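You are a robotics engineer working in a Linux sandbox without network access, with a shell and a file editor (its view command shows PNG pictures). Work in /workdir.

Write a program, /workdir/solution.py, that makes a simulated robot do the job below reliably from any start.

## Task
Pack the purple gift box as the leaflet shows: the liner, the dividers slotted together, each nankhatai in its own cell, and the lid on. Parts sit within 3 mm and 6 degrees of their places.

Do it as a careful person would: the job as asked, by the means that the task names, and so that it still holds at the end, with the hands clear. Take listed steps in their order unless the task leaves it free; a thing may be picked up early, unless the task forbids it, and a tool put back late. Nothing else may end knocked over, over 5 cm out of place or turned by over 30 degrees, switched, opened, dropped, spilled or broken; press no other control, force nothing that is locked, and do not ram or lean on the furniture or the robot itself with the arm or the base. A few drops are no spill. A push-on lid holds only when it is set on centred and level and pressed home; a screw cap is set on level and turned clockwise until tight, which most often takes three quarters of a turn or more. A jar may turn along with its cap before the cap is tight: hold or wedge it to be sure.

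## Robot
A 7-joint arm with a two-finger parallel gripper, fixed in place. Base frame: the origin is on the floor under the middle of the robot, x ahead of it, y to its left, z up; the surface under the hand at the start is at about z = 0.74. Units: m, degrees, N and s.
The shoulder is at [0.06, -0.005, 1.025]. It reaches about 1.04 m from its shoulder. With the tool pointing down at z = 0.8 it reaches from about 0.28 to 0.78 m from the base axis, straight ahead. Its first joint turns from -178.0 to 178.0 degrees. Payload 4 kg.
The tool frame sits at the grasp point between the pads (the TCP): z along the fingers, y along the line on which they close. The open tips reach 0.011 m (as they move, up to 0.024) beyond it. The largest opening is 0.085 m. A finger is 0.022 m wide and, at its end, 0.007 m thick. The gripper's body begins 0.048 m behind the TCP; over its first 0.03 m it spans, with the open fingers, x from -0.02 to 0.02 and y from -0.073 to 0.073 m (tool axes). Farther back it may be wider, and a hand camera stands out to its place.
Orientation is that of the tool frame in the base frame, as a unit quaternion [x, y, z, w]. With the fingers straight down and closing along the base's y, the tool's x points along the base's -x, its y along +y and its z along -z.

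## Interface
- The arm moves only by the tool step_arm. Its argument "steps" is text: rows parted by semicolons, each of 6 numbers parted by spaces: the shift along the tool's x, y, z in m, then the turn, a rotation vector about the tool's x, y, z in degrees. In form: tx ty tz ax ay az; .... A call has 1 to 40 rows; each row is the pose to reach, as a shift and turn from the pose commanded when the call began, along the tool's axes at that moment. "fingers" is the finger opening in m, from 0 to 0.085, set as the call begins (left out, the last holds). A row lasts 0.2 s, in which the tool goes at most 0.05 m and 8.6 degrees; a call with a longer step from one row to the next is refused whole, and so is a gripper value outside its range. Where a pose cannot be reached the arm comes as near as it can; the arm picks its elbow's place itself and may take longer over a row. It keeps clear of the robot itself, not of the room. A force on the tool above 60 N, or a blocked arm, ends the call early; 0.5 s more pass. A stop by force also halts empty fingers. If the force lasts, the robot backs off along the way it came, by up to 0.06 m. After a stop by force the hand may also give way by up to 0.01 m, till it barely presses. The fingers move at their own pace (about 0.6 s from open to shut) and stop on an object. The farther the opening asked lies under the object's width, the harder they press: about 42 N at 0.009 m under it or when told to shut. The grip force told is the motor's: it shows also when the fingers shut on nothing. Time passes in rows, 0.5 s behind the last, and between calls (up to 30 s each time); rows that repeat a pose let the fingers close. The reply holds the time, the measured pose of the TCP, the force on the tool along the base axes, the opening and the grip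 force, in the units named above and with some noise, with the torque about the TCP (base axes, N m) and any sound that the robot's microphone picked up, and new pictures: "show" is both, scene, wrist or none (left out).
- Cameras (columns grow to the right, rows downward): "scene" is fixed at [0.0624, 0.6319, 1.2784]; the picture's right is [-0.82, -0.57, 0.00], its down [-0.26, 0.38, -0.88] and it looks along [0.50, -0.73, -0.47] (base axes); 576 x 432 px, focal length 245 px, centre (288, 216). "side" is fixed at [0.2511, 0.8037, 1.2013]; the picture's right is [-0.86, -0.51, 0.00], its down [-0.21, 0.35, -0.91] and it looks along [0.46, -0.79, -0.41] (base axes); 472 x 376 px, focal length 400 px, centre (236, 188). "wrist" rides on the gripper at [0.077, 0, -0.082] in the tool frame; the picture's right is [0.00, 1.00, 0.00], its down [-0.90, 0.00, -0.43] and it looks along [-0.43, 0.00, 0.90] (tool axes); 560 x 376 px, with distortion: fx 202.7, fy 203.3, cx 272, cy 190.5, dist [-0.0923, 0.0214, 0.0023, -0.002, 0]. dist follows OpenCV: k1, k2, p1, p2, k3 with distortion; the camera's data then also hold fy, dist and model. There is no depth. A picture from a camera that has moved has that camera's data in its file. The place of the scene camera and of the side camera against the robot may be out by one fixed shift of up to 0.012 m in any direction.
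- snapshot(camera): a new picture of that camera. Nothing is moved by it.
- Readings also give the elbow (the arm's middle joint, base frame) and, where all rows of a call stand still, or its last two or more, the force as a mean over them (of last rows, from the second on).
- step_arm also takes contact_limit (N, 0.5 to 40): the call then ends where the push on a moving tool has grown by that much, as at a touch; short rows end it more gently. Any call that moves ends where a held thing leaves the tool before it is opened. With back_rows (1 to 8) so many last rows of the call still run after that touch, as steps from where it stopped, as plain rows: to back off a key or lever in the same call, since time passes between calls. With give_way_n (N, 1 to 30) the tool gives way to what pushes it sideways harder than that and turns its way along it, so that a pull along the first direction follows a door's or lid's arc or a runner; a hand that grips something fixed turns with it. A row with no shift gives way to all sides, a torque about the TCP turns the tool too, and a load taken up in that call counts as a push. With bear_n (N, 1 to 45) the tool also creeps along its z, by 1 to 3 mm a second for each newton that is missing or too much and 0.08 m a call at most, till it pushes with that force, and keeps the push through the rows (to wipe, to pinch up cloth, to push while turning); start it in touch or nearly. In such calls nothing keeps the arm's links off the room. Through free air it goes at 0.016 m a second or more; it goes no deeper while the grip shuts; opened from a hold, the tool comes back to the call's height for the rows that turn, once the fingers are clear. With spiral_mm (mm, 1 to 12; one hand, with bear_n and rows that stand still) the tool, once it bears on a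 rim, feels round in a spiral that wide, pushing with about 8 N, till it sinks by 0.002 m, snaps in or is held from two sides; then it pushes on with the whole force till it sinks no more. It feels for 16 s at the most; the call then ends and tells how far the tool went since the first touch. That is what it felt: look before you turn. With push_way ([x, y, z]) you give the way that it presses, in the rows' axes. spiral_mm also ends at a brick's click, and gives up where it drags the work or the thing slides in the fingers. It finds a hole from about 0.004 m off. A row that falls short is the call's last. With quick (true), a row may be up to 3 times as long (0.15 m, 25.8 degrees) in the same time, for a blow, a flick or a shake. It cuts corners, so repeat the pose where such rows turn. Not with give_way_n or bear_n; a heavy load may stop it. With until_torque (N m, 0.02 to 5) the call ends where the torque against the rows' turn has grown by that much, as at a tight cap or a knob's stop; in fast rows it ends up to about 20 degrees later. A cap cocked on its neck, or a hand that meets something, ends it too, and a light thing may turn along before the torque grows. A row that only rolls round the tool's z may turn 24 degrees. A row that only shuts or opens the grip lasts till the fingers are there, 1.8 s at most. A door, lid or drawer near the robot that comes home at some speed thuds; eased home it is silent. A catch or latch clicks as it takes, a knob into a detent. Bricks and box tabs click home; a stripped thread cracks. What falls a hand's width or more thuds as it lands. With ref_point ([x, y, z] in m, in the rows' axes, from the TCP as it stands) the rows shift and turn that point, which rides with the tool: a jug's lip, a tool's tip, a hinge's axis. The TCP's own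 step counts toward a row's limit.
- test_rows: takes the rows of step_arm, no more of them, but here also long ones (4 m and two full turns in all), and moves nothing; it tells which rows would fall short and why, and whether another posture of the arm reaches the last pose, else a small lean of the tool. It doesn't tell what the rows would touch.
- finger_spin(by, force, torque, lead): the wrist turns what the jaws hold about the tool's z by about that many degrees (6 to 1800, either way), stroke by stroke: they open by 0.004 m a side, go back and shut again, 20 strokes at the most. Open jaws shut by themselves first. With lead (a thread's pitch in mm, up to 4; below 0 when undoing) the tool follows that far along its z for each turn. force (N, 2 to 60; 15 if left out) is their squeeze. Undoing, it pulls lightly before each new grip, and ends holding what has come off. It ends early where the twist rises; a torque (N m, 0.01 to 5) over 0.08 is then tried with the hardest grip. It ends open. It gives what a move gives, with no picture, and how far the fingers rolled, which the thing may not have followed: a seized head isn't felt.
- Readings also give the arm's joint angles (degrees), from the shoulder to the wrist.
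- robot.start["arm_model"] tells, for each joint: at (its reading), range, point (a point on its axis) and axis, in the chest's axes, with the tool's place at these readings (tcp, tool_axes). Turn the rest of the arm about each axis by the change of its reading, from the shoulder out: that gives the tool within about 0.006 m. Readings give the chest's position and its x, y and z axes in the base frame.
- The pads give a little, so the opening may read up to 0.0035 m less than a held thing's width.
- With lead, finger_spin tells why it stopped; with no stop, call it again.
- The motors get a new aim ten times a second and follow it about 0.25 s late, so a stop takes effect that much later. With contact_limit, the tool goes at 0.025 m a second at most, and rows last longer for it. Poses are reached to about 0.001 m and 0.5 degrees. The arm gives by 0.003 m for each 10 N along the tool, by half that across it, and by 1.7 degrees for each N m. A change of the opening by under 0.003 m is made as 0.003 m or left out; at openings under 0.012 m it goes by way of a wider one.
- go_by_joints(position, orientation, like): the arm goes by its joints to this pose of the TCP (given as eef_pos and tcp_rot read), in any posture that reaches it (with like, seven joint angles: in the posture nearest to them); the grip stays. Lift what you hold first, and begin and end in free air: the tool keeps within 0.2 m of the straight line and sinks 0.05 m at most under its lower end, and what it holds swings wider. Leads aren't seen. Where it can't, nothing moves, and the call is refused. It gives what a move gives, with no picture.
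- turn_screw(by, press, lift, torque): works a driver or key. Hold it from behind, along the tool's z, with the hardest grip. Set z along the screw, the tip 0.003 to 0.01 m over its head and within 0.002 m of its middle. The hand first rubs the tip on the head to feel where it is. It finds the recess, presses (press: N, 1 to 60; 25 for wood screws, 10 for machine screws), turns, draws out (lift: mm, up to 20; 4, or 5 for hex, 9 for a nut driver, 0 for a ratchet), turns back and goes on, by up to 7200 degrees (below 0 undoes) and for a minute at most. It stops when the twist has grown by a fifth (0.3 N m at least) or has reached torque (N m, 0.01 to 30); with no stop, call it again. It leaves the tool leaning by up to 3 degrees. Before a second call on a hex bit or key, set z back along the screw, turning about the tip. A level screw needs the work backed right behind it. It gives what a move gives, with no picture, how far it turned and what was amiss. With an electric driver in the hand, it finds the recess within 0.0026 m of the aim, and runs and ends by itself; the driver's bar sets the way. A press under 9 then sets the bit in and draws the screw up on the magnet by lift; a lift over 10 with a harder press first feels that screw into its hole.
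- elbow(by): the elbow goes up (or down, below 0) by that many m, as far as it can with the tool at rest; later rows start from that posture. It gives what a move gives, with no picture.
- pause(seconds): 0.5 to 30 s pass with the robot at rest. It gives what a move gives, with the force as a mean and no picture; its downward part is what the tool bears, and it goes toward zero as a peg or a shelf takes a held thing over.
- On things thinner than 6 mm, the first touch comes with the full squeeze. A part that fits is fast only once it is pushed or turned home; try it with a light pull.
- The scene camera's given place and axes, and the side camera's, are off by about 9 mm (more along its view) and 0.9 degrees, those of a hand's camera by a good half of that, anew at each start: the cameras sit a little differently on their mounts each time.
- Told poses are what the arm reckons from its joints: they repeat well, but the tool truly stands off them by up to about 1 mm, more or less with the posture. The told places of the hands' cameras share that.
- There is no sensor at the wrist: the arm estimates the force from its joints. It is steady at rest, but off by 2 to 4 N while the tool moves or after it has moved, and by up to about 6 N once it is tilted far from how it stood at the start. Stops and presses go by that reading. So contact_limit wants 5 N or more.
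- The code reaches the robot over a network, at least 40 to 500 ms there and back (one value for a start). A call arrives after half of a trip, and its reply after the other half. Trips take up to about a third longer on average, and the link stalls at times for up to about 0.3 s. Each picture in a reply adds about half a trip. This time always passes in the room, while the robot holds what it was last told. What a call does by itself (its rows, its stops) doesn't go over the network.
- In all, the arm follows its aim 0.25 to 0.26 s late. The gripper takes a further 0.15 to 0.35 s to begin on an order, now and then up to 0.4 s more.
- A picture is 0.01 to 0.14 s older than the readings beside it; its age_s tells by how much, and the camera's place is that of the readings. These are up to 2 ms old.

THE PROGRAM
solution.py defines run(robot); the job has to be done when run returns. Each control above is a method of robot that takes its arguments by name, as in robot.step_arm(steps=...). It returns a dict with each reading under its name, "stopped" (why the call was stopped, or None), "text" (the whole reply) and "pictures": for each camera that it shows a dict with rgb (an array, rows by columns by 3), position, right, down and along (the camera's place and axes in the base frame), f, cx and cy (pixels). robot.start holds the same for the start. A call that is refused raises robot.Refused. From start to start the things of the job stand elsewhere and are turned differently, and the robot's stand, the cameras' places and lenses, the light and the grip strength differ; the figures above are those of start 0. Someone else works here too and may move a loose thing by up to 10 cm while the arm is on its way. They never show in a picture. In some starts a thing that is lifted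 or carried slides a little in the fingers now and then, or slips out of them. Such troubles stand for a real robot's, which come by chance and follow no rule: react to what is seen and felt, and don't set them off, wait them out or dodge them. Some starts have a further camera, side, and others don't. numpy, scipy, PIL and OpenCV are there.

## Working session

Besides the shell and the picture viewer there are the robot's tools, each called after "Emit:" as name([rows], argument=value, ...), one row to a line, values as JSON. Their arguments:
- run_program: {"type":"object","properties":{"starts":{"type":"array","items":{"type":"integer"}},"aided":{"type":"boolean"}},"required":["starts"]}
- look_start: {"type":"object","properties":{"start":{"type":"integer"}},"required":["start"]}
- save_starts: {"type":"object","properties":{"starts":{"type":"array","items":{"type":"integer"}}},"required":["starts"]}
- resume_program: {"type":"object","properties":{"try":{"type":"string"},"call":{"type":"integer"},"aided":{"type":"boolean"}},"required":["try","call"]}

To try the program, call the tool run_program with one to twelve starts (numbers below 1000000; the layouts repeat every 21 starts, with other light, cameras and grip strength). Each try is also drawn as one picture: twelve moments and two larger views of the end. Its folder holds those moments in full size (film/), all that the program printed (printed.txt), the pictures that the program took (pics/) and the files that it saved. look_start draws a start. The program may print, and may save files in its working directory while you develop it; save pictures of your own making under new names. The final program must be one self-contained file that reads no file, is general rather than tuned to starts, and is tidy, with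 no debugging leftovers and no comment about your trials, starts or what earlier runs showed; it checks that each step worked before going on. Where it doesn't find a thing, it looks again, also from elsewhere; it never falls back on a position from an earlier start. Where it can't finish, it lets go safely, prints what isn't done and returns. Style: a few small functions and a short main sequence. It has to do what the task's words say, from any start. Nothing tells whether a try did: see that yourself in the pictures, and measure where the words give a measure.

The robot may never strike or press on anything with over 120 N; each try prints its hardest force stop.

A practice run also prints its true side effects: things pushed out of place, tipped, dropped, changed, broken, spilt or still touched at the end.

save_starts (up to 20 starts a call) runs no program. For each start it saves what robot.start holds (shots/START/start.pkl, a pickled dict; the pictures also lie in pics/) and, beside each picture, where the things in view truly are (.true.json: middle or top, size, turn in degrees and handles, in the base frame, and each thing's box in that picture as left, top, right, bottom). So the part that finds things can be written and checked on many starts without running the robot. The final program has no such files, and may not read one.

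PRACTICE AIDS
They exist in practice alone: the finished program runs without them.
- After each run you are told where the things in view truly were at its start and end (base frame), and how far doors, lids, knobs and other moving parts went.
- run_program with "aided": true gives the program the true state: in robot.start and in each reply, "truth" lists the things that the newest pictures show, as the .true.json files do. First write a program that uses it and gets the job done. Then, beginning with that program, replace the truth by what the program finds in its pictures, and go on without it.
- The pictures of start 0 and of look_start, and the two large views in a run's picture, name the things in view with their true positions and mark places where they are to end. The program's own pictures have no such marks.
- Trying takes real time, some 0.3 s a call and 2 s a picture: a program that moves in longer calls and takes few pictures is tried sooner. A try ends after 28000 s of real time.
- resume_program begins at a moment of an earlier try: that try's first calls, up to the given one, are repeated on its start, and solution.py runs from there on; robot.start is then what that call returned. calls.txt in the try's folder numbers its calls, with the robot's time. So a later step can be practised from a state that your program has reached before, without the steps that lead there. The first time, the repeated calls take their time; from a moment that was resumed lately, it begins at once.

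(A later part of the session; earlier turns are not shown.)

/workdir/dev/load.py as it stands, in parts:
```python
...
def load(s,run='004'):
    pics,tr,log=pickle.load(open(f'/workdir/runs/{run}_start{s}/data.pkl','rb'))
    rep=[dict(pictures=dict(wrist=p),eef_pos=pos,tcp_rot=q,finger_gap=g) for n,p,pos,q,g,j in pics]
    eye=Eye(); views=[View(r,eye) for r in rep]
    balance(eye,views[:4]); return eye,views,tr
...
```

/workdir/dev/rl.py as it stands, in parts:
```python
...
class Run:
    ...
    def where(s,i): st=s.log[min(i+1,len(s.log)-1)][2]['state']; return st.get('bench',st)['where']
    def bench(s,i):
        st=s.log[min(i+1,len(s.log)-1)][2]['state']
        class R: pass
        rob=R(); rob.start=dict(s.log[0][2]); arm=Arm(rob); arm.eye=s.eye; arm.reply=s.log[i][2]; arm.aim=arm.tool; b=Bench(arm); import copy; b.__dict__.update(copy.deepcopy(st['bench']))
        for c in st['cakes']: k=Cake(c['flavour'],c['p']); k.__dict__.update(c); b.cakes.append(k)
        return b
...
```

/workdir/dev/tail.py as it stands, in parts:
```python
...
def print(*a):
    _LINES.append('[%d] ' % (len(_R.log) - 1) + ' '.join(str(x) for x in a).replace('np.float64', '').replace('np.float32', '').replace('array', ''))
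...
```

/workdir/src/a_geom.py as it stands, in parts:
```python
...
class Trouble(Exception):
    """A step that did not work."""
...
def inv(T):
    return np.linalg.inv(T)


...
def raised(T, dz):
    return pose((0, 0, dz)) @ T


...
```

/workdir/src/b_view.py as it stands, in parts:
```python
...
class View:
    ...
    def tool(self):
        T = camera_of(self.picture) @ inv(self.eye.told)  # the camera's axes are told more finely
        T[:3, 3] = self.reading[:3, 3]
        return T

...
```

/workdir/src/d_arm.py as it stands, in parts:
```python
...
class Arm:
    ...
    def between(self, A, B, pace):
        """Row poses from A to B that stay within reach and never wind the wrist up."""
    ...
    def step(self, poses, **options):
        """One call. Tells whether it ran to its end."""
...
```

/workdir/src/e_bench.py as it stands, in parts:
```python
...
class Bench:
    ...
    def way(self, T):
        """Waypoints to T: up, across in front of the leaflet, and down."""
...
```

```bash
cd /workdir && cat src/f_parts.py src/f_strays.py
```

```text
# ---------------------------------------------------------------- liner, dividers and lid
def wall_grips(y, z, rise, least, cost=0):
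    """Pinches on a wall that runs along x, with their costs. They lean so that the camera sees the wall's end."""
    for lean in range(least, 46, 3):
        s = np.sin(np.radians(lean))
        for way in (1, -1):
            yield cost + lean, pinch((0.005 * way * s, y, z + rise * s), 90 - 90 * way, lean, WALL)


def knob_grips():
    for lean in range(15, 64, 3):
        centre = (0, 0, LID[2] + 0.011 + 0.007 * np.sin(np.radians(lean)))
        for heading in range(0, 360, 10):
            yield lean, hand(centre, heading, lean) @ pose((0, 0, 0.007 - tip_of(0.03)))


def lies_true(view, T, edges):
    """Whether a part shows at T, level and at its height."""
    fitted, share = fit(view, T, edges, LOOSE)
    print('   true?', '%.2f' % share, (inv(T) @ fitted)[:3, 3] * 1e3, turn_of(inv(T) @ fitted))  #D
    off = inv(T) @ fitted
    return share > 0.5 and np.all(abs(off[:3, 3]) < (0.003, 0.003, 0.002)) and norm(turn_of(off)) < 1.5


class Part:
    """A thing that is pinched, carried over its seat and lowered into it.
    Over the seat, it meets the box at the height `entry` and is let go at `release`.
    In the fingers it may slide by `slack` (mm, degrees)."""
    slack = np.array([5, 5, 20, 1e-3, 1e-3, 10])

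    def do(self, bench):
        insert(bench, self, *take(bench, self))

    def find(self, bench):
        bench.locate(self.name)
        return bench.where[self.name]

    def put(self, bench, T):
        bench.where[self.name] = T

    def refuge(self, bench, held):
        return bench.arm.aim

    def aside(self, held):
        """Where to hold it so that the camera sees the box: ahead of the seat, and to the left."""
        return np.zeros(3)


class Liner(Part):
    name, base, size, thickness, opening = 'liner', 'box', LINER, WALL, 0.024
    entry, release, seat = BOX[2] - FLOOR, 0.005, pose((0, 0, FLOOR))
    edges, blocks = EDGES['liner'], BLOCKS['liner']
    grips = [grip for y in (-1, 1) for depth, cost in ((0.016, 0), (0.011, 30))
             for grip in wall_grips(y * (LINER[1] - WALL) / 2, LINER[2] - depth, 0.011, 9, cost)]

    def aside(self, held):
        return np.array((0.014, -0.013 * np.sign(held[1, 3]), 0))

    def done(self, bench):
        view, T = bench.locate('liner'), bench.where['liner']
        T, _ = fit(view, level((*T[:2, 3], bench.table + FLOOR), yaw_of(T)), self.edges)
        floor = view.sample(np.float32(view.colours()['purple']), at(T, corners((0.15, 0.1)))[None])
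        if floor.min() > 0.5 and lies_true(view, T, self.edges):
            bench.loose.remove('liner')
            bench.where.update(liner=T, box=raised(T, -FLOOR))
        return 'liner' not in bench.loose


class Lid(Part):
    name, base, size, thickness, opening = 'lid', 'liner', LID, 0.032, 0.055
    entry, release, seat = FLOOR + LINER[2] - BOX[2], -0.002, pose((0, 0, BOX[2] - FLOOR))
    edges, blocks, slack = EDGES['lid'], BLOCKS['lid'], LOOSE
    grips = list(knob_grips())

    def aside(self, held):
        return np.array((-0.055, 0.04, 0))

    def done(self, bench):
        return lies_true(bench.locate('lid'), bench.where['liner'] @ self.seat, self.edges)


class Divider(Part):
    base, thickness, opening, entry, release = 'liner', LONG[1], 0.016, LINER[2], 0.0005
    slack = np.array([1e-3, 3, 20, 1e-3, 1e-3, 3])

    def __init__(self, size, place):
        self.name, self.size = 'long divider' if size == LONG else 'short divider', size
        self.seat = level((0, place, 0), 0) if size == LONG else level((place, 0, 0), 90)
        self.edges, self.blocks = divider_edges(size), solid_blocks(size)
        self.grips = list(wall_grips(0, size[2] - 0.013, 0.009, 18))
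        self.taken = False

    def find(self, bench):
        if not self.taken:
            bench.racked = look_at_rack(bench)
            mine = [i for i, (_, size) in enumerate(bench.racked) if size == self.size]
            if mine:
                return bench.racked.pop(min(mine, key=lambda i: norm((bench.racked[i][0] - bench.where['box'])[:3, 3])))[0]
        return stand_up(bench, self.size)

    def put(self, bench, T):
        self.taken = True

    def refuge(self, bench, held):
        return over_clearing(bench, inv(held))

    def done(self, bench):
        view = bench.locate('liner')
        T = bench.where['liner'] @ self.seat
        fitted, share = fit(view, T, self.edges)
        print('   placed', '%.2f' % share, (inv(T) @ fitted)[:2, 3] * 1e3, '%.2f' % yaw_of(inv(T) @ fitted), at(inv(T), view.camera[:3, 3]) * 1e3)  #D
        if share > SEEN and norm((inv(T) @ fitted)[:2, 3]) < 0.0025 and abs(yaw_of(inv(T) @ fitted)) < 1.5:
            bench.seated.append((self.seat, self.size))
            return True
        return False


def look_at_rack(bench):
    """Finds the rack anew. Gives the dividers in it."""
    before = bench.where['rack'][:3, 3]
    for views in bench.searches(before, 0.12):
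        if (rack := bench.spot('rack', views)) is not None:
            bench.where['rack'] = rack
            near = views[0].tool[2, 3] < TABLE + 0.15 and norm(rack[:3, 3] - before) < 0.04
            return dividers_in(views[0] if near else bench.look_at(rack[:3, 3]), rack)
    raise Trouble('the rack is not to be seen')


def dividers_in(view, rack):
    """The poses and sizes of the dividers that stand in the rack."""
    _, b, light = chroma(view.rgb)
    x, y = np.meshgrid(np.arange(-0.13, 0.13, 0.002), np.arange(-0.08, 0.08, 0.001))

    def ridges(frame):
        points = at(frame, np.dstack([x, y, 0 * x + LONG[2]]))
        blue = view.sample(b + light, points)
        ridge = np.tanh(np.clip(blue - np.maximum(np.roll(blue, 3, 0), np.roll(blue, -3, 0)), 0, 1) / 0.25)
        return np.where(view.sees(points), ridge, np.float32(0.5))

    frame = max((rack @ level((0, 0, RACK[2]), yaw) for yaw in np.arange(-6, 6.1, 0.5)),
                key=lambda frame: np.sum(ridges(frame).mean(1) ** 4))
    ridge, found = ridges(frame), []
    for size, least in ((LONG, 0.8), (SHORT, 0.7)):
        count = round(size[0] / 0.002)
        kernel = np.r_[[-1] * 6, [1] * count, [-1] * 6].astype(np.float32)[None] / count
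        while (score := cv2.filter2D(ridge, -1, kernel, borderType=cv2.BORDER_CONSTANT)).max() > least:
            i = np.unravel_index(score.argmax(), score.shape)
            found.append((frame @ pose((x[i], y[i], 0)), size))
            ridge[abs(y - y[i]) < 0.012] = 0
            print('   divider', size[0], '%.2f' % score[i], found[-1][0][:3, 3], yaw_of(frame))  #D
    return found


def choose_grip(bench, part, source):
    """The part's pose in the tool frame and its seat, for the easiest grip that serves at both ends."""
    arm, options, relief = bench.arm, [], Relief(bench, source[:3, 3], part.name)
    seats = [part.seat, part.seat @ level((0, 0, 0), 180)]
    seat = min(seats, key=lambda seat: abs(yaw_of(inv(source) @ bench.where[part.base] @ seat)))
    for cost, grip in part.grips:
        for seat in seats if isinstance(part, Divider) else [seat]:
            ends = source @ grip, bench.where[part.base] @ seat @ grip
            poses = [*ends, raised(ends[0], 0.035), raised(ends[1], part.entry + 0.018)]
            if arm.reaches(*poses, reach=REACH + 0.01):
                stretch = [arm.stretch(T) for T in poses]
                options.append((cost + 3000 * max(0.0, max(stretch) - REACH + 0.01) + 30 * np.mean(stretch)
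                                + 0.04 * sum(abs(arm.split(T)[3]) for T in ends), ends, inv(grip), seat))
    for cost, ends, held, seat in sorted(options, key=lambda option: option[0]):
        points = [at(T, hand_points(part.opening)) for T in ends]
        if bench.off_leaflet(np.concatenate(points)).min() > 0.008 and relief.rise(points[0], 1) < 0:
            print('   grip', '%.1f' % cost, [(round(arm.stretch(T), 3), arm.split(T)[3:].round(0)) for T in ends])  #D
            return held, seat
    raise Trouble(f'the hand cannot get at the {part.name}')


def take(bench, part):
    """Picks a part up. Gives its pose in the tool frame, and its seat."""
    arm = bench.arm
    guess = part.find(bench)
    held, seat = choose_grip(bench, part, guess)
    view = bench.look(raised(guess, 0.035) @ inv(held), fingers=part.opening)
    slack = LOOSE if tilt_of(guess) > 1 and part.name in bench.loose else FLAT
    source, share = best_fit(fit(view, guess, part.edges, slack, windows=windows) for windows in (NARROW, WIDE))
    print('   take', part.name, '%.2f' % share, (inv(guess) @ source)[:3, 3] * 1e3, source[:3, 3], yaw_of(source))  #D
    if share < SEEN:
        raise Trouble('it is no longer where it was')
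    arm.move(raised(source, 0.016) @ inv(held))
    if not arm.lower(source @ inv(held), 8):
        raise Trouble('the fingers met something')
    view = arm.look(fingers=0.0, rest=5)
    print('   gap', arm.gap, arm.reply['finger_force'])  #D
    if not 0.5 * part.thickness < arm.gap < part.thickness + 0.003:
        raise Trouble('the fingers missed it')
    part.put(bench, source)
    held = measure(view, inv(view.tool) @ source, part.edges, FLAT)
    arm.load, bench.refuge = at(held, corners(part.size)), part.refuge(bench, held)
    arm.rise(0.03, pace=0.01)
    return held, seat


def measure(view, held, edges, slack):
    """The pose of a held part in the tool frame, as this view shows it."""
    T = view.tool @ held
    fitted, share = fit(view, T, edges, slack)
    if share < SURE:
        fitted, share = best_fit([(fitted, share)] + [fit(view, raised(T, -slide), edges, slack, windows=WIDE)
                                                      for slide in (0, 0.005, 0.01) if slack[2] > 1000 * slide])
    print('   held', '%.2f' % share, (inv(T) @ fitted)[:3, 3] * 1e3, turn_of(inv(T) @ fitted))  #D
    if share < SEEN:
        raise Trouble('it does not sit in the fingers as it should')
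    return inv(view.tool) @ fitted


def insert(bench, part, held, seat):
    """Brings the part in the hand over its seat, lowers it and lets it go."""
    arm = bench.arm
    for _ in range(5):
        expected = bench.where[part.base] @ seat
        hover = raised(expected, part.entry + 0.018) @ inv(held)
        aside = at(level(np.zeros(3), yaw_of(hover)), part.aside(held))
        view = bench.look(arm.in_reach(pose(aside) @ hover, REACH + 0.01))
        held = measure(view, held, part.edges, part.slack)
        arm.load = at(held, corners(part.size))
        if not bench.track(part.base, view, [(view.tool @ held, part.blocks, 0.001)]):
            raise Trouble('the box is not to be seen')
        goal = bench.where[part.base] @ seat
        if norm(goal[:3, 3] - expected[:3, 3]) > 0.01:
            continue
        arm.move(raised(goal, part.entry + 0.012) @ inv(held))
        arm.settle(raised(goal, part.entry + 0.008) @ inv(held), arm.load, 0.0004)
        held = measure(arm.look(), held, part.edges, part.slack)
        if abs(at(arm.tool @ held, corners(part.size)) - at(arm.tool, arm.load))[:, :2].max() > 0.001:
            continue
        down = raised(arm.aim, (goal - arm.tool @ held)[2, 3] + part.release)
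        arm.lower(down, 8, pace=0.003, rest=2)
        print('  down', arm.reply['wrist_force'], ((at(arm.tool @ held, corners(part.size)) - at(goal, corners(part.size))) @ goal[:3, :3] * 1e3).round(2)[[0, 3]].tolist())  #D
        if arm.tool[2, 3] < down[2, 3] + 0.002 - min(part.release, 0):
            part.put(bench, goal)
            arm.release(part.thickness + 0.012)
            return arm.rise(0.03, pace=0.015)
        arm.rise(part.entry + 0.008, pace=0.01)
    raise Trouble('it does not go in')


# ---------------------------------------------------------------- finding a divider that has fallen
def whiteness(bench, view):
    """How much whiter than the table the picture is, with the tops of the known dividers wiped out."""
    a, b, light, _ = view.tones(0.5)
    image = np.maximum(light - 3 * np.hypot(a - 0.02, b + 0.07) + 0.5, 0)
    known = np.zeros(image.shape, np.uint8)
    for T, size in bench.dividers():
        top = at(T, np.outer(np.linspace(-0.52, 0.52, 20), (size[0], 0, 0)) + size[2] * UP)
        cv2.polylines(known, [np.int32(view.project(top[view.framed(top, -40)]).round())], False, 1, 5)
    return np.where(known, cv2.morphologyEx(image, cv2.MORPH_OPEN, np.ones((9, 9))), image)


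def strip_scores(views, images, poses, length, width):
    """How well a white strip, lying in the x-y plane of each of these poses, stands out in the views."""
    x = np.r_[-0.002 - length / 2, np.linspace(0.002 - length / 2, length / 2 - 0.002, 14), length / 2 + 0.002]
    y = np.array([-1, -1, 0, 1, 1]) * (width / 2 + np.array([0.0015, -0.001, 0, -0.001, 0.0015]))
    grid = np.array([(u, v, 0, 1) for u in x for v in y]).T
    points = (poses @ grid).transpose(0, 2, 1)[..., :3]
    total, count = 0, 2
    for view, image in zip(views, images):
        w = view.sample(image, points).reshape(-1, len(x), len(y))
        sides = w[:, 1:-1, 1:4].min(2) - w[:, 1:-1, [0, 4]].max(2)
        ends = w[:, [1, -2], 2] - w[:, [0, -1], 2]
        contrast = np.tanh(np.c_[sides, ends, ends] / 0.45)
        total, count = total + np.nansum(contrast, 1), count + np.isfinite(contrast).sum(1)
    return total / np.maximum(count, 45)


def find_strip(bench, views, centre, size):
    """The score, pose and width of the white strip that shows best: a divider's face, or its top if it stands."""
    rng = np.random.default_rng(0)
    images = [np.where(view.hand_mask(), np.nan, whiteness(bench, view)).astype(np.float32) for view in views]
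    points = np.r_[centre[:2], bench.table] + rng.uniform((-0.17, -0.17, 0), (0.17, 0.17, 0.045), (600, 800, 3))
    narrow = [view.sample(cv2.morphologyEx(np.nan_to_num(image), cv2.MORPH_TOPHAT, np.ones((35, 35))) + 0 * image, points)
              for view, image in zip(views, images)]
    points = points[(np.sum(np.greater(narrow, 0.25), 0) >= 2) & ~np.any(np.less(narrow, 0.1), 0)]
    points = points[bench.off_leaflet(points) > 0.003]
    if len(points) < 10:
        return 0, None, None
    a, b = rng.choice(points, (2, 30000))
    a, b = (p[(norm(a - b) > 0.06) & (norm(a - b) < size[0])] for p in (a, b))
    way, results = (b - a) / norm(b - a)[:, None], []
    starts = level((a + b) / 2, np.degrees(np.arctan2(way[:, 1], way[:, 0]))) @ pose(turn=np.outer(way[:, 2], (0, -57.3, 0)))
    for width, roll in ((size[1], 0), (size[2], 15)):
        poses = starts
        for spread in np.geomspace(1.5, 0.08, 30):
            scores = strip_scores(views, images, poses, size[0], width) - (poses[:, 2, 2] < 0.4)
            best = poses[np.argsort(-scores)[:40]]
            change = rng.normal(size=(15, 40, 6)) * spread * (12, 1.5, 3, roll, 1.5, 1) * (rng.random((15, 40, 6)) < 0.5)
            poses = np.concatenate([best, *(best @ nudge(change))])
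        results.append((scores.max(), best[0], width))
    print('   strips', [('%.2f' % s, T[:3, 3], '%.0f %.0f' % (yaw_of(T), tilt_of(T))) for s, T, w in results])  #D
    return max(results, key=lambda result: result[0])


def notch_depth(views, strip, size, y):
    """How dark a divider's notches show along this line of the strip."""
    notches = np.array((-1, 0, 1) if size == LONG else (-0.5, 0.5)) * PITCH
    points = at(strip, [[(x + dx, y, 0) for dx in np.arange(-0.006, 0.0061, 0.0005)] for x in notches])
    rows = np.concatenate([view.sample(np.log(view.raw[..., 2] + 6), points)[view.sees(points).all(1)] for view in views])
    depth = np.median(np.minimum(rows[:, :4].mean(1), rows[:, -4:].mean(1)) - rows[:, 6:-6].min(1))
    print('   notch', y, '%.2f' % depth)  #D
    return depth


def find_fallen(bench, size):
    """The strip that shows of a fallen divider, and whether it stands the right way up, or else None.
    If it lies, its top is toward the strip's y."""
    centres = [T[:3, 3] for T in (bench.arm.left_at, bench.clearing, bench.where['rack'], bench.where['box'])]
    for _ in range(7):
        if not centres:
            break
        centre = np.r_[centres.pop(0)[:2], TABLE]
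        views = [bench.look_at(at(level(centre, bench.arm.bearing(centre) + way), (0.07, 0, 0)), 0.11)
                 for way in (0, 90, 180, 270)]
        score, strip, width = find_strip(bench, views, centre, size)
        if score > 0.35 and norm(strip[:2, 3] - centre[:2]) > 0.07:
            centres.insert(0, strip[:3, 3])
        elif score > 0.5 and width == size[1]:
            return strip, (notch_depth(views, strip, size, 0) > 0.15) == (size == LONG)
        elif score > 0.5:
            left = notch_depth(views, strip, size, 0.006) > notch_depth(views, strip, size, -0.006)
            return strip @ level((0, 0, 0), 0 if left == (size == LONG) else 180), None
    raise Trouble('it is not to be seen')


# ---------------------------------------------------------------- standing a fallen divider up
EDGES_OPEN, EDGES_HOLD = 0.025, 0.0155  # openings for taking a lying divider gently by its long edges


def corner_pinch(x, z, heading, lean):
    """The tool leaning along a strip, with the corners of its finger tips on either side of (x, 0, z)."""
    return pinch((x, 0, z), heading, lean, LONG[2]) @ pose((0.011, 0, 0))


def corner_grip(bench, relief, strip, size):
    """The place, heading and lean of a pinch for which a lying divider leaves room; at its middle if it can be."""
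    for x in sorted(np.linspace(-1, 1, 11) * (size[0] / 2 - 0.01), key=abs):
        for lean in (42, 35, 28):
            for heading in (0, 180):
                T = strip @ corner_pinch(x, -size[1], heading, lean)
                points = at(T, hand_points(EDGES_OPEN))
                if (bench.arm.reaches(T, raised(T, 0.04)) and bench.off_leaflet(points).min() > 0.008
                        and relief.rise(points, 1) < 0.002):
                    return x, heading, lean
    return None


def over_clearing(bench, grip):
    """The tool pose that puts a divider, gripped like this, on the clearing."""
    poses = [bench.clearing @ level((0, 0, 0), turn) @ grip for turn in (0, 180)]
    return bench.in_front(min(poses, key=lambda T: 1e4 * norm((bench.in_front(T) - T)[:3, 3]) + abs(bench.arm.split(T)[3])))


def topple_in_hand(bench, grip):
    """Turns the hand on its side and opens it a little, so that a divider held by its edges falls flat on a pad."""
    arm, bearing = bench.arm, bench.arm.bearing(bench.clearing[:3, 3])
    T = pose(turn=(108, 0, 0)) @ grip
    T = level(arm.polar(0.68, bearing, 0.95), bearing - np.degrees(np.arctan2(T[1, 2], T[0, 2]))) @ T
    high = bench.in_front(raised(bench.refuge, 0.18))
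    bench.go(high)
    arm.move(bench.in_front(T), rest=3)
    arm.grip(0.024)
    arm.grip(0.0)
    print('   toppled', arm.gap)  #D
    arm.move(high)


def bring_to_clearing(bench, strip, size, x, heading, lean):
    """Takes a lying divider to the clearing, and stands it up there if it could be taken by its middle."""
    arm, grip = bench.arm, corner_pinch(x, -size[1] - 0.002, heading, lean)
    bench.go(raised(strip @ grip, 0.025), fingers=EDGES_OPEN)
    arm.lower(strip @ grip, 10)
    arm.grip(EDGES_HOLD)
    print('   edge gap', arm.gap, arm.reply['finger_force'], arm.reply['wrist_force'], x, heading, lean)  #D
    if arm.gap < size[2] - 0.0015:
        raise Trouble('the fingers missed it')
    arm.load, bench.refuge = at(inv(grip), corners((size[0], size[2]))), over_clearing(bench, corner_pinch(x, 0.001, heading, lean))
    arm.rise(0.03, pace=0.01)
    if x == 0:
        topple_in_hand(bench, grip)
    bench.put_down()
    if arm.gap < 2 * size[1]:  # lets its foot down on the table and rights it again
        arm.release(0.012)
        arm.grip(0.0)
    bench.let_go()


def drag(bench, p, heading, shift):
    """Presses lightly on p with the shut fingers and draws them along."""
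    arm = bench.arm
    poses = [pinch(p, heading + turn, lean, 0.0) for lean in (0, 10, 20) for turn in (0, 180)]
    T = next((T for T in poses if arm.reaches(T, raised(T, 0.03), pose(shift) @ T)), None)
    if T is None:
        raise Trouble('it is out of reach')
    bench.go(raised(T, 0.02), fingers=0.0)
    arm.lower(raised(T, -0.002), 8)
    print('   drag', p, shift, arm.reply['wrist_force'])  #D
    arm.attempt(pose(shift) @ arm.aim, contact_limit=10)
    arm.left_at = arm.aim
    arm.rise(0.03, pace=0.015)


def way_out(bench, relief, strip, size):
    """The shortest shift that takes a lying divider to where it can be pinched."""
    face = np.array([(x, y, -size[1]) for x in np.linspace(-0.48, 0.48, 40) * size[0] for y in (-0.007, 0, 0.007)])
    shifts = [at(level((0, 0, 0), yaw_of(strip)), (x, y, 0)) for x in np.arange(-0.12, 0.121, 0.04) for y in np.arange(-0.06, 0.061, 0.006)]
    for shift in sorted(shifts, key=norm):
        if (all(relief.rise(at(strip, face) + share * shift, 0) < 0.005 for share in (0.25, 0.5, 0.75, 1))
                and corner_grip(bench, relief, pose(0.8 * shift) @ strip, size)):
            return shift
    raise Trouble('the fingers cannot get at it')


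def stand_up(bench, size):
    """Finds a divider that has fallen and sees to it that it stands. Gives its pose."""
    for _ in range(8):
        strip, upright = find_fallen(bench, size)
        p, relief = strip[:3, 3], Relief(bench, strip[:3, 3])
        if upright:
            return strip @ pose((0, 0, -size[2]))
        if upright is not None:
            drag(bench, p - 0.016 * strip[:3, 1] - 0.002 * UP, yaw_of(strip), 0.025 * strip[:3, 1] * (1, 1, 0))
        elif grip := corner_grip(bench, relief, strip, size):
            bring_to_clearing(bench, strip, size, *grip)
        elif abs(strip[2, 1]) > 0.3:
            drag(bench, p, yaw_of(strip), 0.015 * strip[:3, 2] * (1, 1, 0) / norm(strip[:2, 2]) - 0.008 * abs(strip[2, 1]) * UP)
        else:
            drag(bench, p, yaw_of(strip), way_out(bench, relief, strip, size))
    raise Trouble('it will not stand')
```

```bash
cd /workdir && cat src/g_cakes.py src/h_main.py && cat dev/build.sh dev/tail.py dev/e5.py dev/e6.py dev/mk.py
```

```text
# ---------------------------------------------------------------- finding the nankhatai
FLAVOURS = ('pistachio', 'rose', 'cocoa')
FLOWER = dict(pistachio=(-1, 0, 0), rose=(0, -1, 0), cocoa=(0, 0, 1))  # how the flower on top stands out
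GRAIN = 0.00025  # the pixel size of a straightened picture of it


class Cake:
    def __init__(self, flavour, p):
        self.flavour, self.p = flavour, p


def ring(step, inner, outer):
    """An averaging kernel."""
    ticks = np.arange(-round(outer / step), round(outer / step) + 1) * step
    r = np.hypot(*np.meshgrid(ticks, ticks))
    kernel = ((r >= inner) & (r < outer)).astype(np.float32)
    return kernel / kernel.sum()


def spot_cakes(plan):
    """Round patches of the three colours, as cakes on the table or on the tray."""
    def mean(mask, inner, outer):
        return cv2.filter2D(plan.masks[mask], -1, ring(plan.step, inner, outer))

    scores = np.array([mean(f, 0, 0.018) - mean(f, 0.025, 0.031) for f in FLAVOURS])
    best, table, cakes = scores.max(0), mean('table', 0.03, 0.042), []
    while best.max() > 0.45:
        i = np.unravel_index(best.argmax(), best.shape)
        cakes.append(Cake(FLAVOURS[scores[:, i[0], i[1]].argmax()], np.r_[plan.points[i][:2], TABLE + FLOOR * (table[i] < 0.35)]))
        cakes[-1].score = best[i], table[i]  #D
        best[norm(plan.points - plan.points[i]) < 0.035] = 0
    return cakes


def fine_detail(image):
    return cv2.GaussianBlur(image, (0, 0), 2) - cv2.GaussianBlur(image, (0, 0), 10)


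@cache
def flower_models():
    """A dot with five round it, at all its turns."""
    grid = np.dstack(np.meshgrid(*[np.arange(-60, 61) * GRAIN] * 2))
    models = []
    for turn in range(0, 72, 9):
        dots = [(0, 0)] + [at(level((0, 0, 0), turn + 72 * i), (0.0042, 0, 0))[:2] for i in range(5)]
        model = np.min([norm(grid - dot) for dot in dots], 0) < 0.00145
        models.append(fine_detail(cv2.GaussianBlur(model.astype(np.float32), (0, 0), 1.2))[30:-30, 30:-30])
    return models


def flower(view, flavour, top, reach=0.008):
    """Where the flower on a cake shows, level with top and within reach of it; None if it does not."""
    ticks = np.arange(-round(reach / GRAIN) - 30, round(reach / GRAIN) + 31) * GRAIN
    points = top + np.dstack([*np.meshgrid(ticks, ticks), np.zeros((len(ticks),) * 2)])
    image = fine_detail(view.sample(np.log(np.maximum(view.rgb, 0) + 6) @ np.float32(FLOWER[flavour]), points))
    score = np.max([cv2.matchTemplate(image, model, cv2.TM_CCOEFF_NORMED) for model in flower_models()], 0)
    i = np.unravel_index(score.argmax(), score.shape)
    found = points[i[0] + 30, i[1] + 30]
    flower.score = score[i]  #D
    return found if score[i] > 0.6 and view.framed(found[None])[0] else None


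def list_cakes(bench, views, centre, half):
    """Brings the list of loose cakes up to date with what these views show."""
    plan = bench.plan(views, centre, half, TABLE + 0.022, 0.003)
    seen = cv2.erode(plan.seen, np.ones((17, 17)), borderValue=0)

    def in_sight(cake):
        j, i = np.round((cake.p[:2] - plan.points[0, 0, :2]) / plan.step).astype(int)
        return 0 <= min(i, j) and max(i, j) < len(seen) and seen[i, j]

    def loose(cake):
        return np.any(abs(at(inv(bench.where['box']), cake.p))[:2] > np.array(BOX[:2]) / 2)

    bench.cakes = [c for c in bench.cakes if not in_sight(c)] + [c for c in spot_cakes(plan) if in_sight(c) and loose(c)]


def triangulate(sightings, guess):
    """The point nearest to the rays (view, point), held loosely to the guessed height."""
    A, b = [0.1 * UP[None]], [0.1 * guess[2:]]
    for view, point in sightings:
        way = point - view.camera[:3, 3]
        across = np.eye(3) - np.outer(way, way) / (way @ way)
        A, b = A + [across], b + [across @ point]
    return np.linalg.lstsq(np.concatenate(A), np.concatenate(b), rcond=None)[0]


# ---------------------------------------------------------------- packing the nankhatai
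CAKE_OPEN, CAKE_HOLD, CAKE_LOOSE = 0.056, 0.0402, 0.047
CAKE_HOVER = 0.036


def cake_grip(p, heading, lean):
    return hand(p + 0.016 * UP, heading, lean) @ pose((0.0057 * np.sin(np.radians(lean)), 0, 0.004 - tip_of(CAKE[0])))


def clutter(view, cake):
    """A function that tells how high the cloth or the tray's rim may stand under given points."""
    a, b, _ = chroma(cv2.GaussianBlur(view.rgb, (0, 0), 1))
    colours = view.colours()
    other = ~(colours['table'] | colours['pistachio'] | colours['rose'] | colours['purple'])
    heights = (other * np.where(b - a < -0.15, 0.05, 0.017)).astype(np.float32)

    def under(points):
        low = points * (1, 1, 0) + (TABLE + 0.015) * UP
        known = view.sees(low) & (norm(low[:, :2] - cake.p[:2]) > 0.027)
        return TABLE + view.sample(heights, low[None])[0] * known
    return under


def set_downs(bench, relief, p, lean, spare):
    """Tool poses that let a cake go over p, as low as the fingers allow, with their costs."""
    arm, points = bench.arm, hand_points(CAKE_LOOSE)
    for heading in yaw_of(bench.where['liner']) + np.arange(0, 360, 15):
        T = cake_grip(p, heading, lean)
        if (arm.reaches(T, raised(T, CAKE_HOVER), reach=REACH + 0.008 - spare)
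                and bench.off_leaflet(at(T, points)).min() > 0.006 + spare):
            drop = max(0.0, relief.rise(at(T, points), 2) + 0.001)
            yield 1000 * drop + 0.03 * abs(arm.split(T)[3]), heading, drop


def pick_ups(bench, relief, cake, lean, under):
    """Headings for taking a cake, with costs that grow as the room round the hand shrinks."""
    arm, points = bench.arm, hand_points(CAKE_OPEN)
    for turn in range(-120, 121, 8):
        T = cake_grip(cake.p, arm.bearing(cake.p) + turn, lean)
        if arm.reaches(T, raised(T, 0.04)):
            world = at(T, points)
            low, room = world[world[:, 2] < TABLE + 0.055], bench.off_leaflet(world).min()
            tight = [relief.rise(low, margin) > -0.002 for margin in (2, 5, 9)]
            if room > 0.004 and not tight[0]:
                near = np.concatenate([low, cake.p + (low - cake.p) * (1.2, 1.2, 1)])
                soft = np.mean(np.maximum(under(near) - near[:, 2], 0))
                yield 10 * sum(tight) + 1500 * max(0.0, 0.02 - room) + 3000 * soft + 0.03 * abs(turn), arm.bearing(cake.p) + turn


def plan_cake(bench, cake, place, view):
    """The lean, and the headings for taking the cake and for setting it down; None if there is no way."""
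    here, there, under = Relief(bench, cake.p, cake), Relief(bench, place, cake), clutter(view, cake)
    best = (np.inf,)
    for lean in range(0, 73, 4):
        if 0.4 * lean < best[0]:
            up = min(pick_ups(bench, here, cake, lean, under), default=None)
            down = up and min(set_downs(bench, there, place, lean, 0.007), default=None)
            if down:
                best = min(best, (0.4 * lean + up[0] + down[0], lean, up[1], down[1]))
    print('   plan', np.array(best))  #D
    return best[1:] or None


def find_cake(bench, flavour, near):
    """Looks closely at the loose cake of this flavour that is nearest to a point. Gives it with the view."""
    overviews, view, looked_at = bench.overviews(), None, np.full(3, np.inf)
    for _ in range(10):
        cake = min((c for c in bench.cakes if c.flavour == flavour), key=lambda c: norm(c.p - near), default=None)
        if cake is None:
            if not (views := next(overviews, None)):
                break
            list_cakes(bench, views, (0.6, 0.15), 0.7)
        elif norm(cake.p - looked_at) > 0.04:
            looked_at, view = cake.p, bench.look_at(cake.p, 0.11)
            list_cakes(bench, [view], cake.p, 0.2)
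            if not any(c.flavour == flavour and norm(c.p - cake.p) < 0.015 for c in bench.cakes): print('   NOTE gone from', cake.p)  #D
        elif (top := flower(view, flavour, cake.p + CAKE[2] * UP)) is not None:
            print('   cake', looked_at, cake.p, getattr(cake, 'score', 0), flower.score, top)  #D
            cake.p = top - CAKE[2] * UP
            return cake, view
        else:
            print('   NOTE no flower', cake.p, flower.score)  #D
            bench.cakes.remove(cake)
    raise Trouble(f'no {flavour} nankhatai is to be seen')


def take_cake(bench, cake, first, heading, lean):
    """Picks a cake up. Gives where its top is in the tool frame."""
    arm, top = bench.arm, cake.p + CAKE[2] * UP
    second = bench.look(raised(cake_grip(cake.p, heading, lean), 0.04), fingers=CAKE_OPEN)
    again = flower(second, cake.flavour, top)
    print('   again', flower.score, again is not None and (again - top) * 1e3)  #D
    if again is None:
        raise Trouble('it is no longer where it was')
    top = triangulate([(first, top), (second, again)], top) if norm(again - top) < 0.003 else again
    grasp = cake_grip(top - CAKE[2] * UP, heading, lean)
    arm.move(raised(grasp, 0.02))
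    if not arm.lower(grasp, 6):
        raise Trouble('the fingers met something')
    arm.grip(CAKE_HOLD)
    print('   gap', arm.gap, arm.reply['finger_force'], top * 1e3)  #D
    held = at(inv(arm.tool), top) * (1, 0, 1)
    arm.load, bench.refuge = at(inv(arm.tool), top + corners(CAKE) - CAKE[2] * UP), arm.aim
    arm.rise(0.03, pace=0.015)
    return held


def set_cake(bench, cake, place, held, lean):
    """Lets the cake in the hand go over a place."""
    arm = bench.arm
    options = [(cost + 0.1 * abs(wrap(heading - yaw_of(arm.aim))), heading, drop)
               for cost, heading, drop in set_downs(bench, Relief(bench, place, cake), place, lean, 0)]
    if not options:
        raise Trouble('its place is out of reach')
    _, heading, drop = min(options)
    T = cake_grip(place, heading, lean)
    T[:2, 3] += (place - at(T, held))[:2]
    bench.go(raised(T, drop + 0.016))
    arm.settle(raised(T, drop + 0.012), held[None], 0.0006)
    down = raised(arm.aim, -0.012)
    arm.lower(down, 6)
    print('   set', (at(arm.tool, held) - place) * 1e3, drop * 1e3)  #D
    if arm.tool[2, 3] > down[2, 3] + 0.003:
        raise Trouble('it met something on the way down')
    arm.release(CAKE_LOOSE)
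    bench.cakes.remove(cake)
    arm.rise(0.03, pace=0.02)


def make_room(bench, cake):
    """Moves the loose cake nearest to this one out of the way."""
    other = min((c for c in bench.cakes if c is not cake), key=lambda c: norm(c.p - cake.p), default=None)
    if other is None or norm(other.p - cake.p) > 0.2:
        raise Trouble('the hand cannot get at it')
    p = bench.clearing[:3, 3]
    place = bench.bare_spot(bench.plan([bench.look_at(p, 0.26)], p, 0.25, TABLE), (0.1, 0.1), p)[:3, 3]
    other, view = find_cake(bench, other.flavour, other.p)
    if not (plan := plan_cake(bench, other, place, view)):
        raise Trouble('the hand cannot get at it')
    lean, heading, _ = plan
    set_cake(bench, other, place, take_cake(bench, other, view, heading, lean), lean)
    bench.cakes.append(Cake(other.flavour, place))


class Filling:
    """A cell and the flavour that belongs in it."""

    def __init__(self, flavour, row, column):
        self.name = f'{flavour} nankhatai in row {row + 1}, column {column + 1}'
        self.flavour, self.cell = flavour, np.array(((column - 1.5) * PITCH, (1 - row) * PITCH, 0))

    def place(self, bench):
        return at(bench.where['liner'], self.cell)

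    def do(self, bench):
        cake, view = find_cake(bench, self.flavour, bench.arm.shoulder)
        while not (plan := plan_cake(bench, cake, self.place(bench), view)):
            make_room(bench, cake)
            cake, view = find_cake(bench, cake.flavour, cake.p)
        lean, heading, final = plan
        held = take_cake(bench, cake, view, heading, lean)
        for back in (0, 0.13):
            hover = raised(cake_grip(self.place(bench), final, lean), CAKE_HOVER) @ pose((0, 0, -back))
            view = bench.look(bench.arm.in_reach(hover))
            top = flower(view, self.flavour, at(view.tool, held))
            print('   in hand', flower.score, top is not None and (at(inv(view.tool), top) - held) * 1e3, bench.arm.gap, bench.arm.reply['finger_force'])  #D
            if top is None:
                raise Trouble('it does not sit in the fingers as it should')
            if bench.track('liner', view, [(level(top - CAKE[2] * UP, 0), solid_blocks(CAKE), 0.002)]):
                return set_cake(bench, cake, self.place(bench), held, lean)
        raise Trouble('the box is not to be seen')

    def done(self, bench):
        view = bench.locate('liner')
        top = flower(view, self.flavour, self.place(bench) + CAKE[2] * UP)
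        print('   landed', flower.score, top is not None and (at(inv(bench.where['liner']), top) - self.cell) * 1e3)  #D
        if top is not None:
            bench.filled.append(self.cell)
        return top is not None


LEAFLET_PATTERN = ('pcrp', 'rccr', 'prcp')  # the rows of cells from far to near, each from left to right


# ---------------------------------------------------------------- the job
TRIES = 5


def leaflet_steps():
    dividers = [Divider(LONG, y * PITCH) for y in (-0.5, 0.5)] + [Divider(SHORT, x * PITCH) for x in (0, -1, 1)]
    fillings = [Filling(flavour, row, column) for flavour in FLAVOURS for row, letters in enumerate(LEAFLET_PATTERN)
                for column, letter in enumerate(letters) if letter == flavour[0]]
    return [Liner(), *dividers, *fillings, Lid()]


def persist(bench, step):
    """Does a step, and does it again until it is seen to be done."""
    print('==', step.name)  #D
    for _ in range(TRIES):
        try:
            step.do(bench)
        except Trouble as trouble:
            print(f'TROUBLE {step.name}: {trouble}')
            bench.arm.look()  #D
            bench.put_down()
            bench.let_go()
        if step.done(bench):
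            return
        print('NOT DONE')  #D
    raise Trouble(f'the {step.name} did not work')


def run(robot):
    bench, steps = Bench(Arm(robot)), leaflet_steps()
    try:
        bench.survey()
        while steps:
            persist(bench, steps[0])
            steps.pop(0)
    except (Trouble, robot.Refused) as trouble:
        print(f'Stopped, as {trouble}. Not done:', '; '.join(step.name for step in steps))
    bench.put_down()
    bench.let_go()
    print('END')  #D
#!/bin/bash
# build.sh [experiment file]: development build of solution.py
cd /workdir; cat src/*.py $1 dev/tail.py > solution.py; python3 -m py_compile solution.py


# ---- development only
import copy as _copy, pickle as _pickle, os as _os, time as _time
_FITS = []
class _Rec:
    def __init__(s, robot): s._r = robot; s.start = robot.start; s.Refused = robot.Refused; s.log = [('start', {}, s._slim(robot.start))]
    def _slim(s, o):
        d = {k: v for k, v in o.items() if k not in ('pictures',)}
        d['pictures'] = {c: {k: v for k, v in p.items() if k != 'rgb'} for c, p in o.get('pictures', {}).items()}
        if _B: d['state'] = dict(eye=dict(vars(_B[0].arm.eye)), cakes=[dict(vars(c)) for c in _B[0].cakes], load=_B[0].arm.load, left_at=_B[0].arm.left_at, bench=_copy.deepcopy({k: v for k, v in vars(_B[0]).items() if k not in ('arm', 'cakes')}))
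        return d
    def __getattr__(s, name):
        f = getattr(s._r, name)
        def g(**k):
            o = f(**k); s.log.append((name, k, s._slim(o)))
            for p in o.get('pictures', {}).values(): p['call'] = len(s.log) - 1
            return o
        return g
_B = []
_init = Bench.__init__
def _new(self, *a): _init(self, *a); _B.append(self)
Bench.__init__ = _new
_fit = fit
def fit(view, T, edges, slack=FLAT, screens=(), *a, **k):
    out = _fit(view, T, edges, slack, screens, *a, **k)
    _FITS.append((view.picture.get('call'), T, out[0], out[1], [vars(e) for e in edges], slack, screens)); return out
_run = run
_LINES = []
def print(*a):
    _LINES.append('[%d] ' % (len(_R.log) - 1) + ' '.join(str(x) for x in a).replace('np.float64', '').replace('np.float32', '').replace('array', ''))
def run(robot):
    global _R
    np.set_printoptions(precision=3, suppress=True, linewidth=200)
    _R = _Rec(robot)
    try: _run(_R)
    except Exception:
        import traceback; _LINES.append('CRASH ' + ' | '.join(l.strip() for l in traceback.format_exc().splitlines()[-9:] if '^' not in l and '~' not in l))
    finally:
        _pickle.dump(_R.log, open('log.pkl', 'wb')); _pickle.dump(_FITS, open('fits.pkl', 'wb')); open('notes.txt', 'w').write('\n'.join(_LINES) + '\n')
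def drop(bench, part, held, seat, k):
    arm = bench.arm
    hover = raised(bench.where[part.base] @ seat, part.entry + 0.018) @ inv(held)
    poses = [arm.aim]
    for T in bench.way(hover): poses += arm.between(poses[-1], T, 0.045)
    poses = poses[1:]; k = min(k, len(poses) - 3)
    if k: arm.step(poses[:k])
    p = at(arm.aim, held[:3, 3]); arm.load = arm.load[:0]
    arm.step(poses[k:k + 3], fingers=0.012)
    return p
def run(robot):
    arm, bench = restore(robot)
    import os
    rng = np.random.default_rng(int(arm.tool[0, 3] * 1e4))
    for step, k in zip(leaflet_steps()[1:6], rng.permutation([1, 2, 3, 3, 4])):
        try: held, seat = take(bench, step)
        except Trouble as t: print('TROUBLE', t); continue
        p = drop(bench, step, held, seat, k); p[2] = TABLE
        arm.rise(0.02)
        for a in range(0, 360, 90): bench.look_at(at(level(p, arm.bearing(p) + a), (0.07, 0, 0)), 0.1)
        print('DROP', k, p, [(t['name'], t['centre'], t['yaw'], t.get('tilt'), t.get('foot_top_z')) for t in arm.reply['truth'] if step.name in t['name']])
def run(robot):
    arm, bench = restore(robot)
    for step in leaflet_steps()[1:3]:
        step.taken = True; arm.left_at = bench.where['box']
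        persist(bench, step)
# mk.py RUN CALL experiment.py : builds solution.py with the state of that moment inlined (development only)
import sys,pickle,glob,base64,subprocess
d=glob.glob(f'/workdir/runs/{sys.argv[1]}')[0]; log=pickle.load(open(d+'/log.pkl','rb')); i=int(sys.argv[2])
st=dict(log[min(i+1,len(log)-1)][2]['state']); st['arm_model']=log[0][2].get('arm_model') or log[0][2]['state']['arm_model']
blob=base64.b64encode(pickle.dumps(st)).decode()
open('/tmp/exp.py','w').write(f'''
def restore(robot):
    import pickle,base64
    st=pickle.loads(base64.b64decode("{blob}"))
    robot.start['arm_model']=st['arm_model']; robot.log[0][2]['arm_model']=st['arm_model']
    arm=Arm(robot); bench=Bench(arm); arm.eye.__dict__.update(st['eye']); bench.__dict__.update(st['bench']); arm.load=st['load']; arm.left_at=st.get('left_at',arm.aim)
    for c in st['cakes']: k=Cake(c['flavour'],c['p']); k.__dict__.update(c); bench.cakes.append(k)
    return arm,bench
'''+open(sys.argv[3]).read())
subprocess.run(['/workdir/dev/build.sh','/tmp/exp.py'])
```

```bash
cd /workdir && cat dev/sn.py dev/an.py | head -80 && cat > dev/e7.py <<'EOF'
_insert = insert
_dropped = set()
def insert(bench, part, held, seat):
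    arm = bench.arm
    if isinstance(part, Divider) and id(part) not in _dropped:
        _dropped.add(id(part))
        rng = np.random.default_rng(int(abs(arm.tool[0, 3] * 1e6)))
        k, pace = rng.integers(0, 5), rng.uniform(0.015, 0.045)
        hover = raised(bench.where[part.base] @ seat, part.entry + 0.018) @ inv(held)
        poses = [arm.aim]
        for T in bench.way(hover): poses += arm.between(poses[-1], T, pace)
        poses = poses[1:]; k = min(k, len(poses) - 2)
        if k: arm.step(poses[:k])
        load, arm.load = arm.load, arm.load[:0]
        arm.step(poses[k:k + 2], fingers=0.012)
        arm.left_at = arm.aim
        print('DROP', k, '%.3f' % pace)
        raise Trouble('dropped on purpose')
    return _insert(bench, part, held, seat)
_steps = leaflet_steps
def leaflet_steps(): return _steps()[:6]
EOF
dev/build.sh dev/e7.py
```

```text
import sys,glob,re
for d in sorted(glob.glob(f'/workdir/runs/{sys.argv[1].replace("/","_start")}*')):
    print('#####',d[14:])
    for l in open(d+'/notes.txt'):
        if re.search(sys.argv[2] if len(sys.argv)>2 else 'strips|notch|edge gap|toppled|drag|DROP|TROUBLE|STOP|CRASH|NOT DONE|Stopped|==|placed',l):
            print(re.sub(r' +',' ',re.sub(r"; the commanded pose[^|]*\||['(),]",'',l.rstrip()))[:170])
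import sys,glob,re
for d in sorted(glob.glob(f'/workdir/runs/{sys.argv[1]}*')):
    print('#####',d[14:]); cur=''
    for l in open(d+'/notes.txt'):
        l=l.rstrip(); nums=[float(x) for x in re.findall(r'-?\d+\.\d*(?:e-?\d+)?',l)]; show=False
        if '==' in l: cur=l; continue
        if any(k in l for k in('STOP','TROUBLE','CRASH','False','None','NOT DONE','Stopped','inf','NOTE')): show=True
        elif ' held ' in l: show=nums[0]<0.6 or max(map(abs,nums[1:]))>1.3
        elif ' true? ' in l: show=nums[0]<0.7 or max(map(abs,nums[1:]))>1.0
        elif ' track ' in l: show=nums[0]<0.62 or max(map(abs,nums[1:]))>(7 if 'lid' in l else 2.0)
        elif ' take ' in l: show=nums[0]<0.7 or max(map(abs,nums[1:4]))>3.5
        elif 'in hand' in l: show=max(map(abs,nums[1:4]))>1.5 or nums[0]<0.68
        elif 'landed' in l: show=max(map(abs,nums[1:3]))>1.6 or nums[0]<0.68
        elif ' cake [' in l: show=((nums[0]-nums[3])**2+(nums[1]-nums[4])**2)**.5>0.012
        elif 'placed ' in l: show=nums[0]<0.7 or max(map(abs,nums[1:4]))>1.5
        if show:
            if cur: print(cur); cur=''
            print(re.sub(r' +',' ',re.sub(r'; the commanded pose[^|]*\|','',l))[:190])
```

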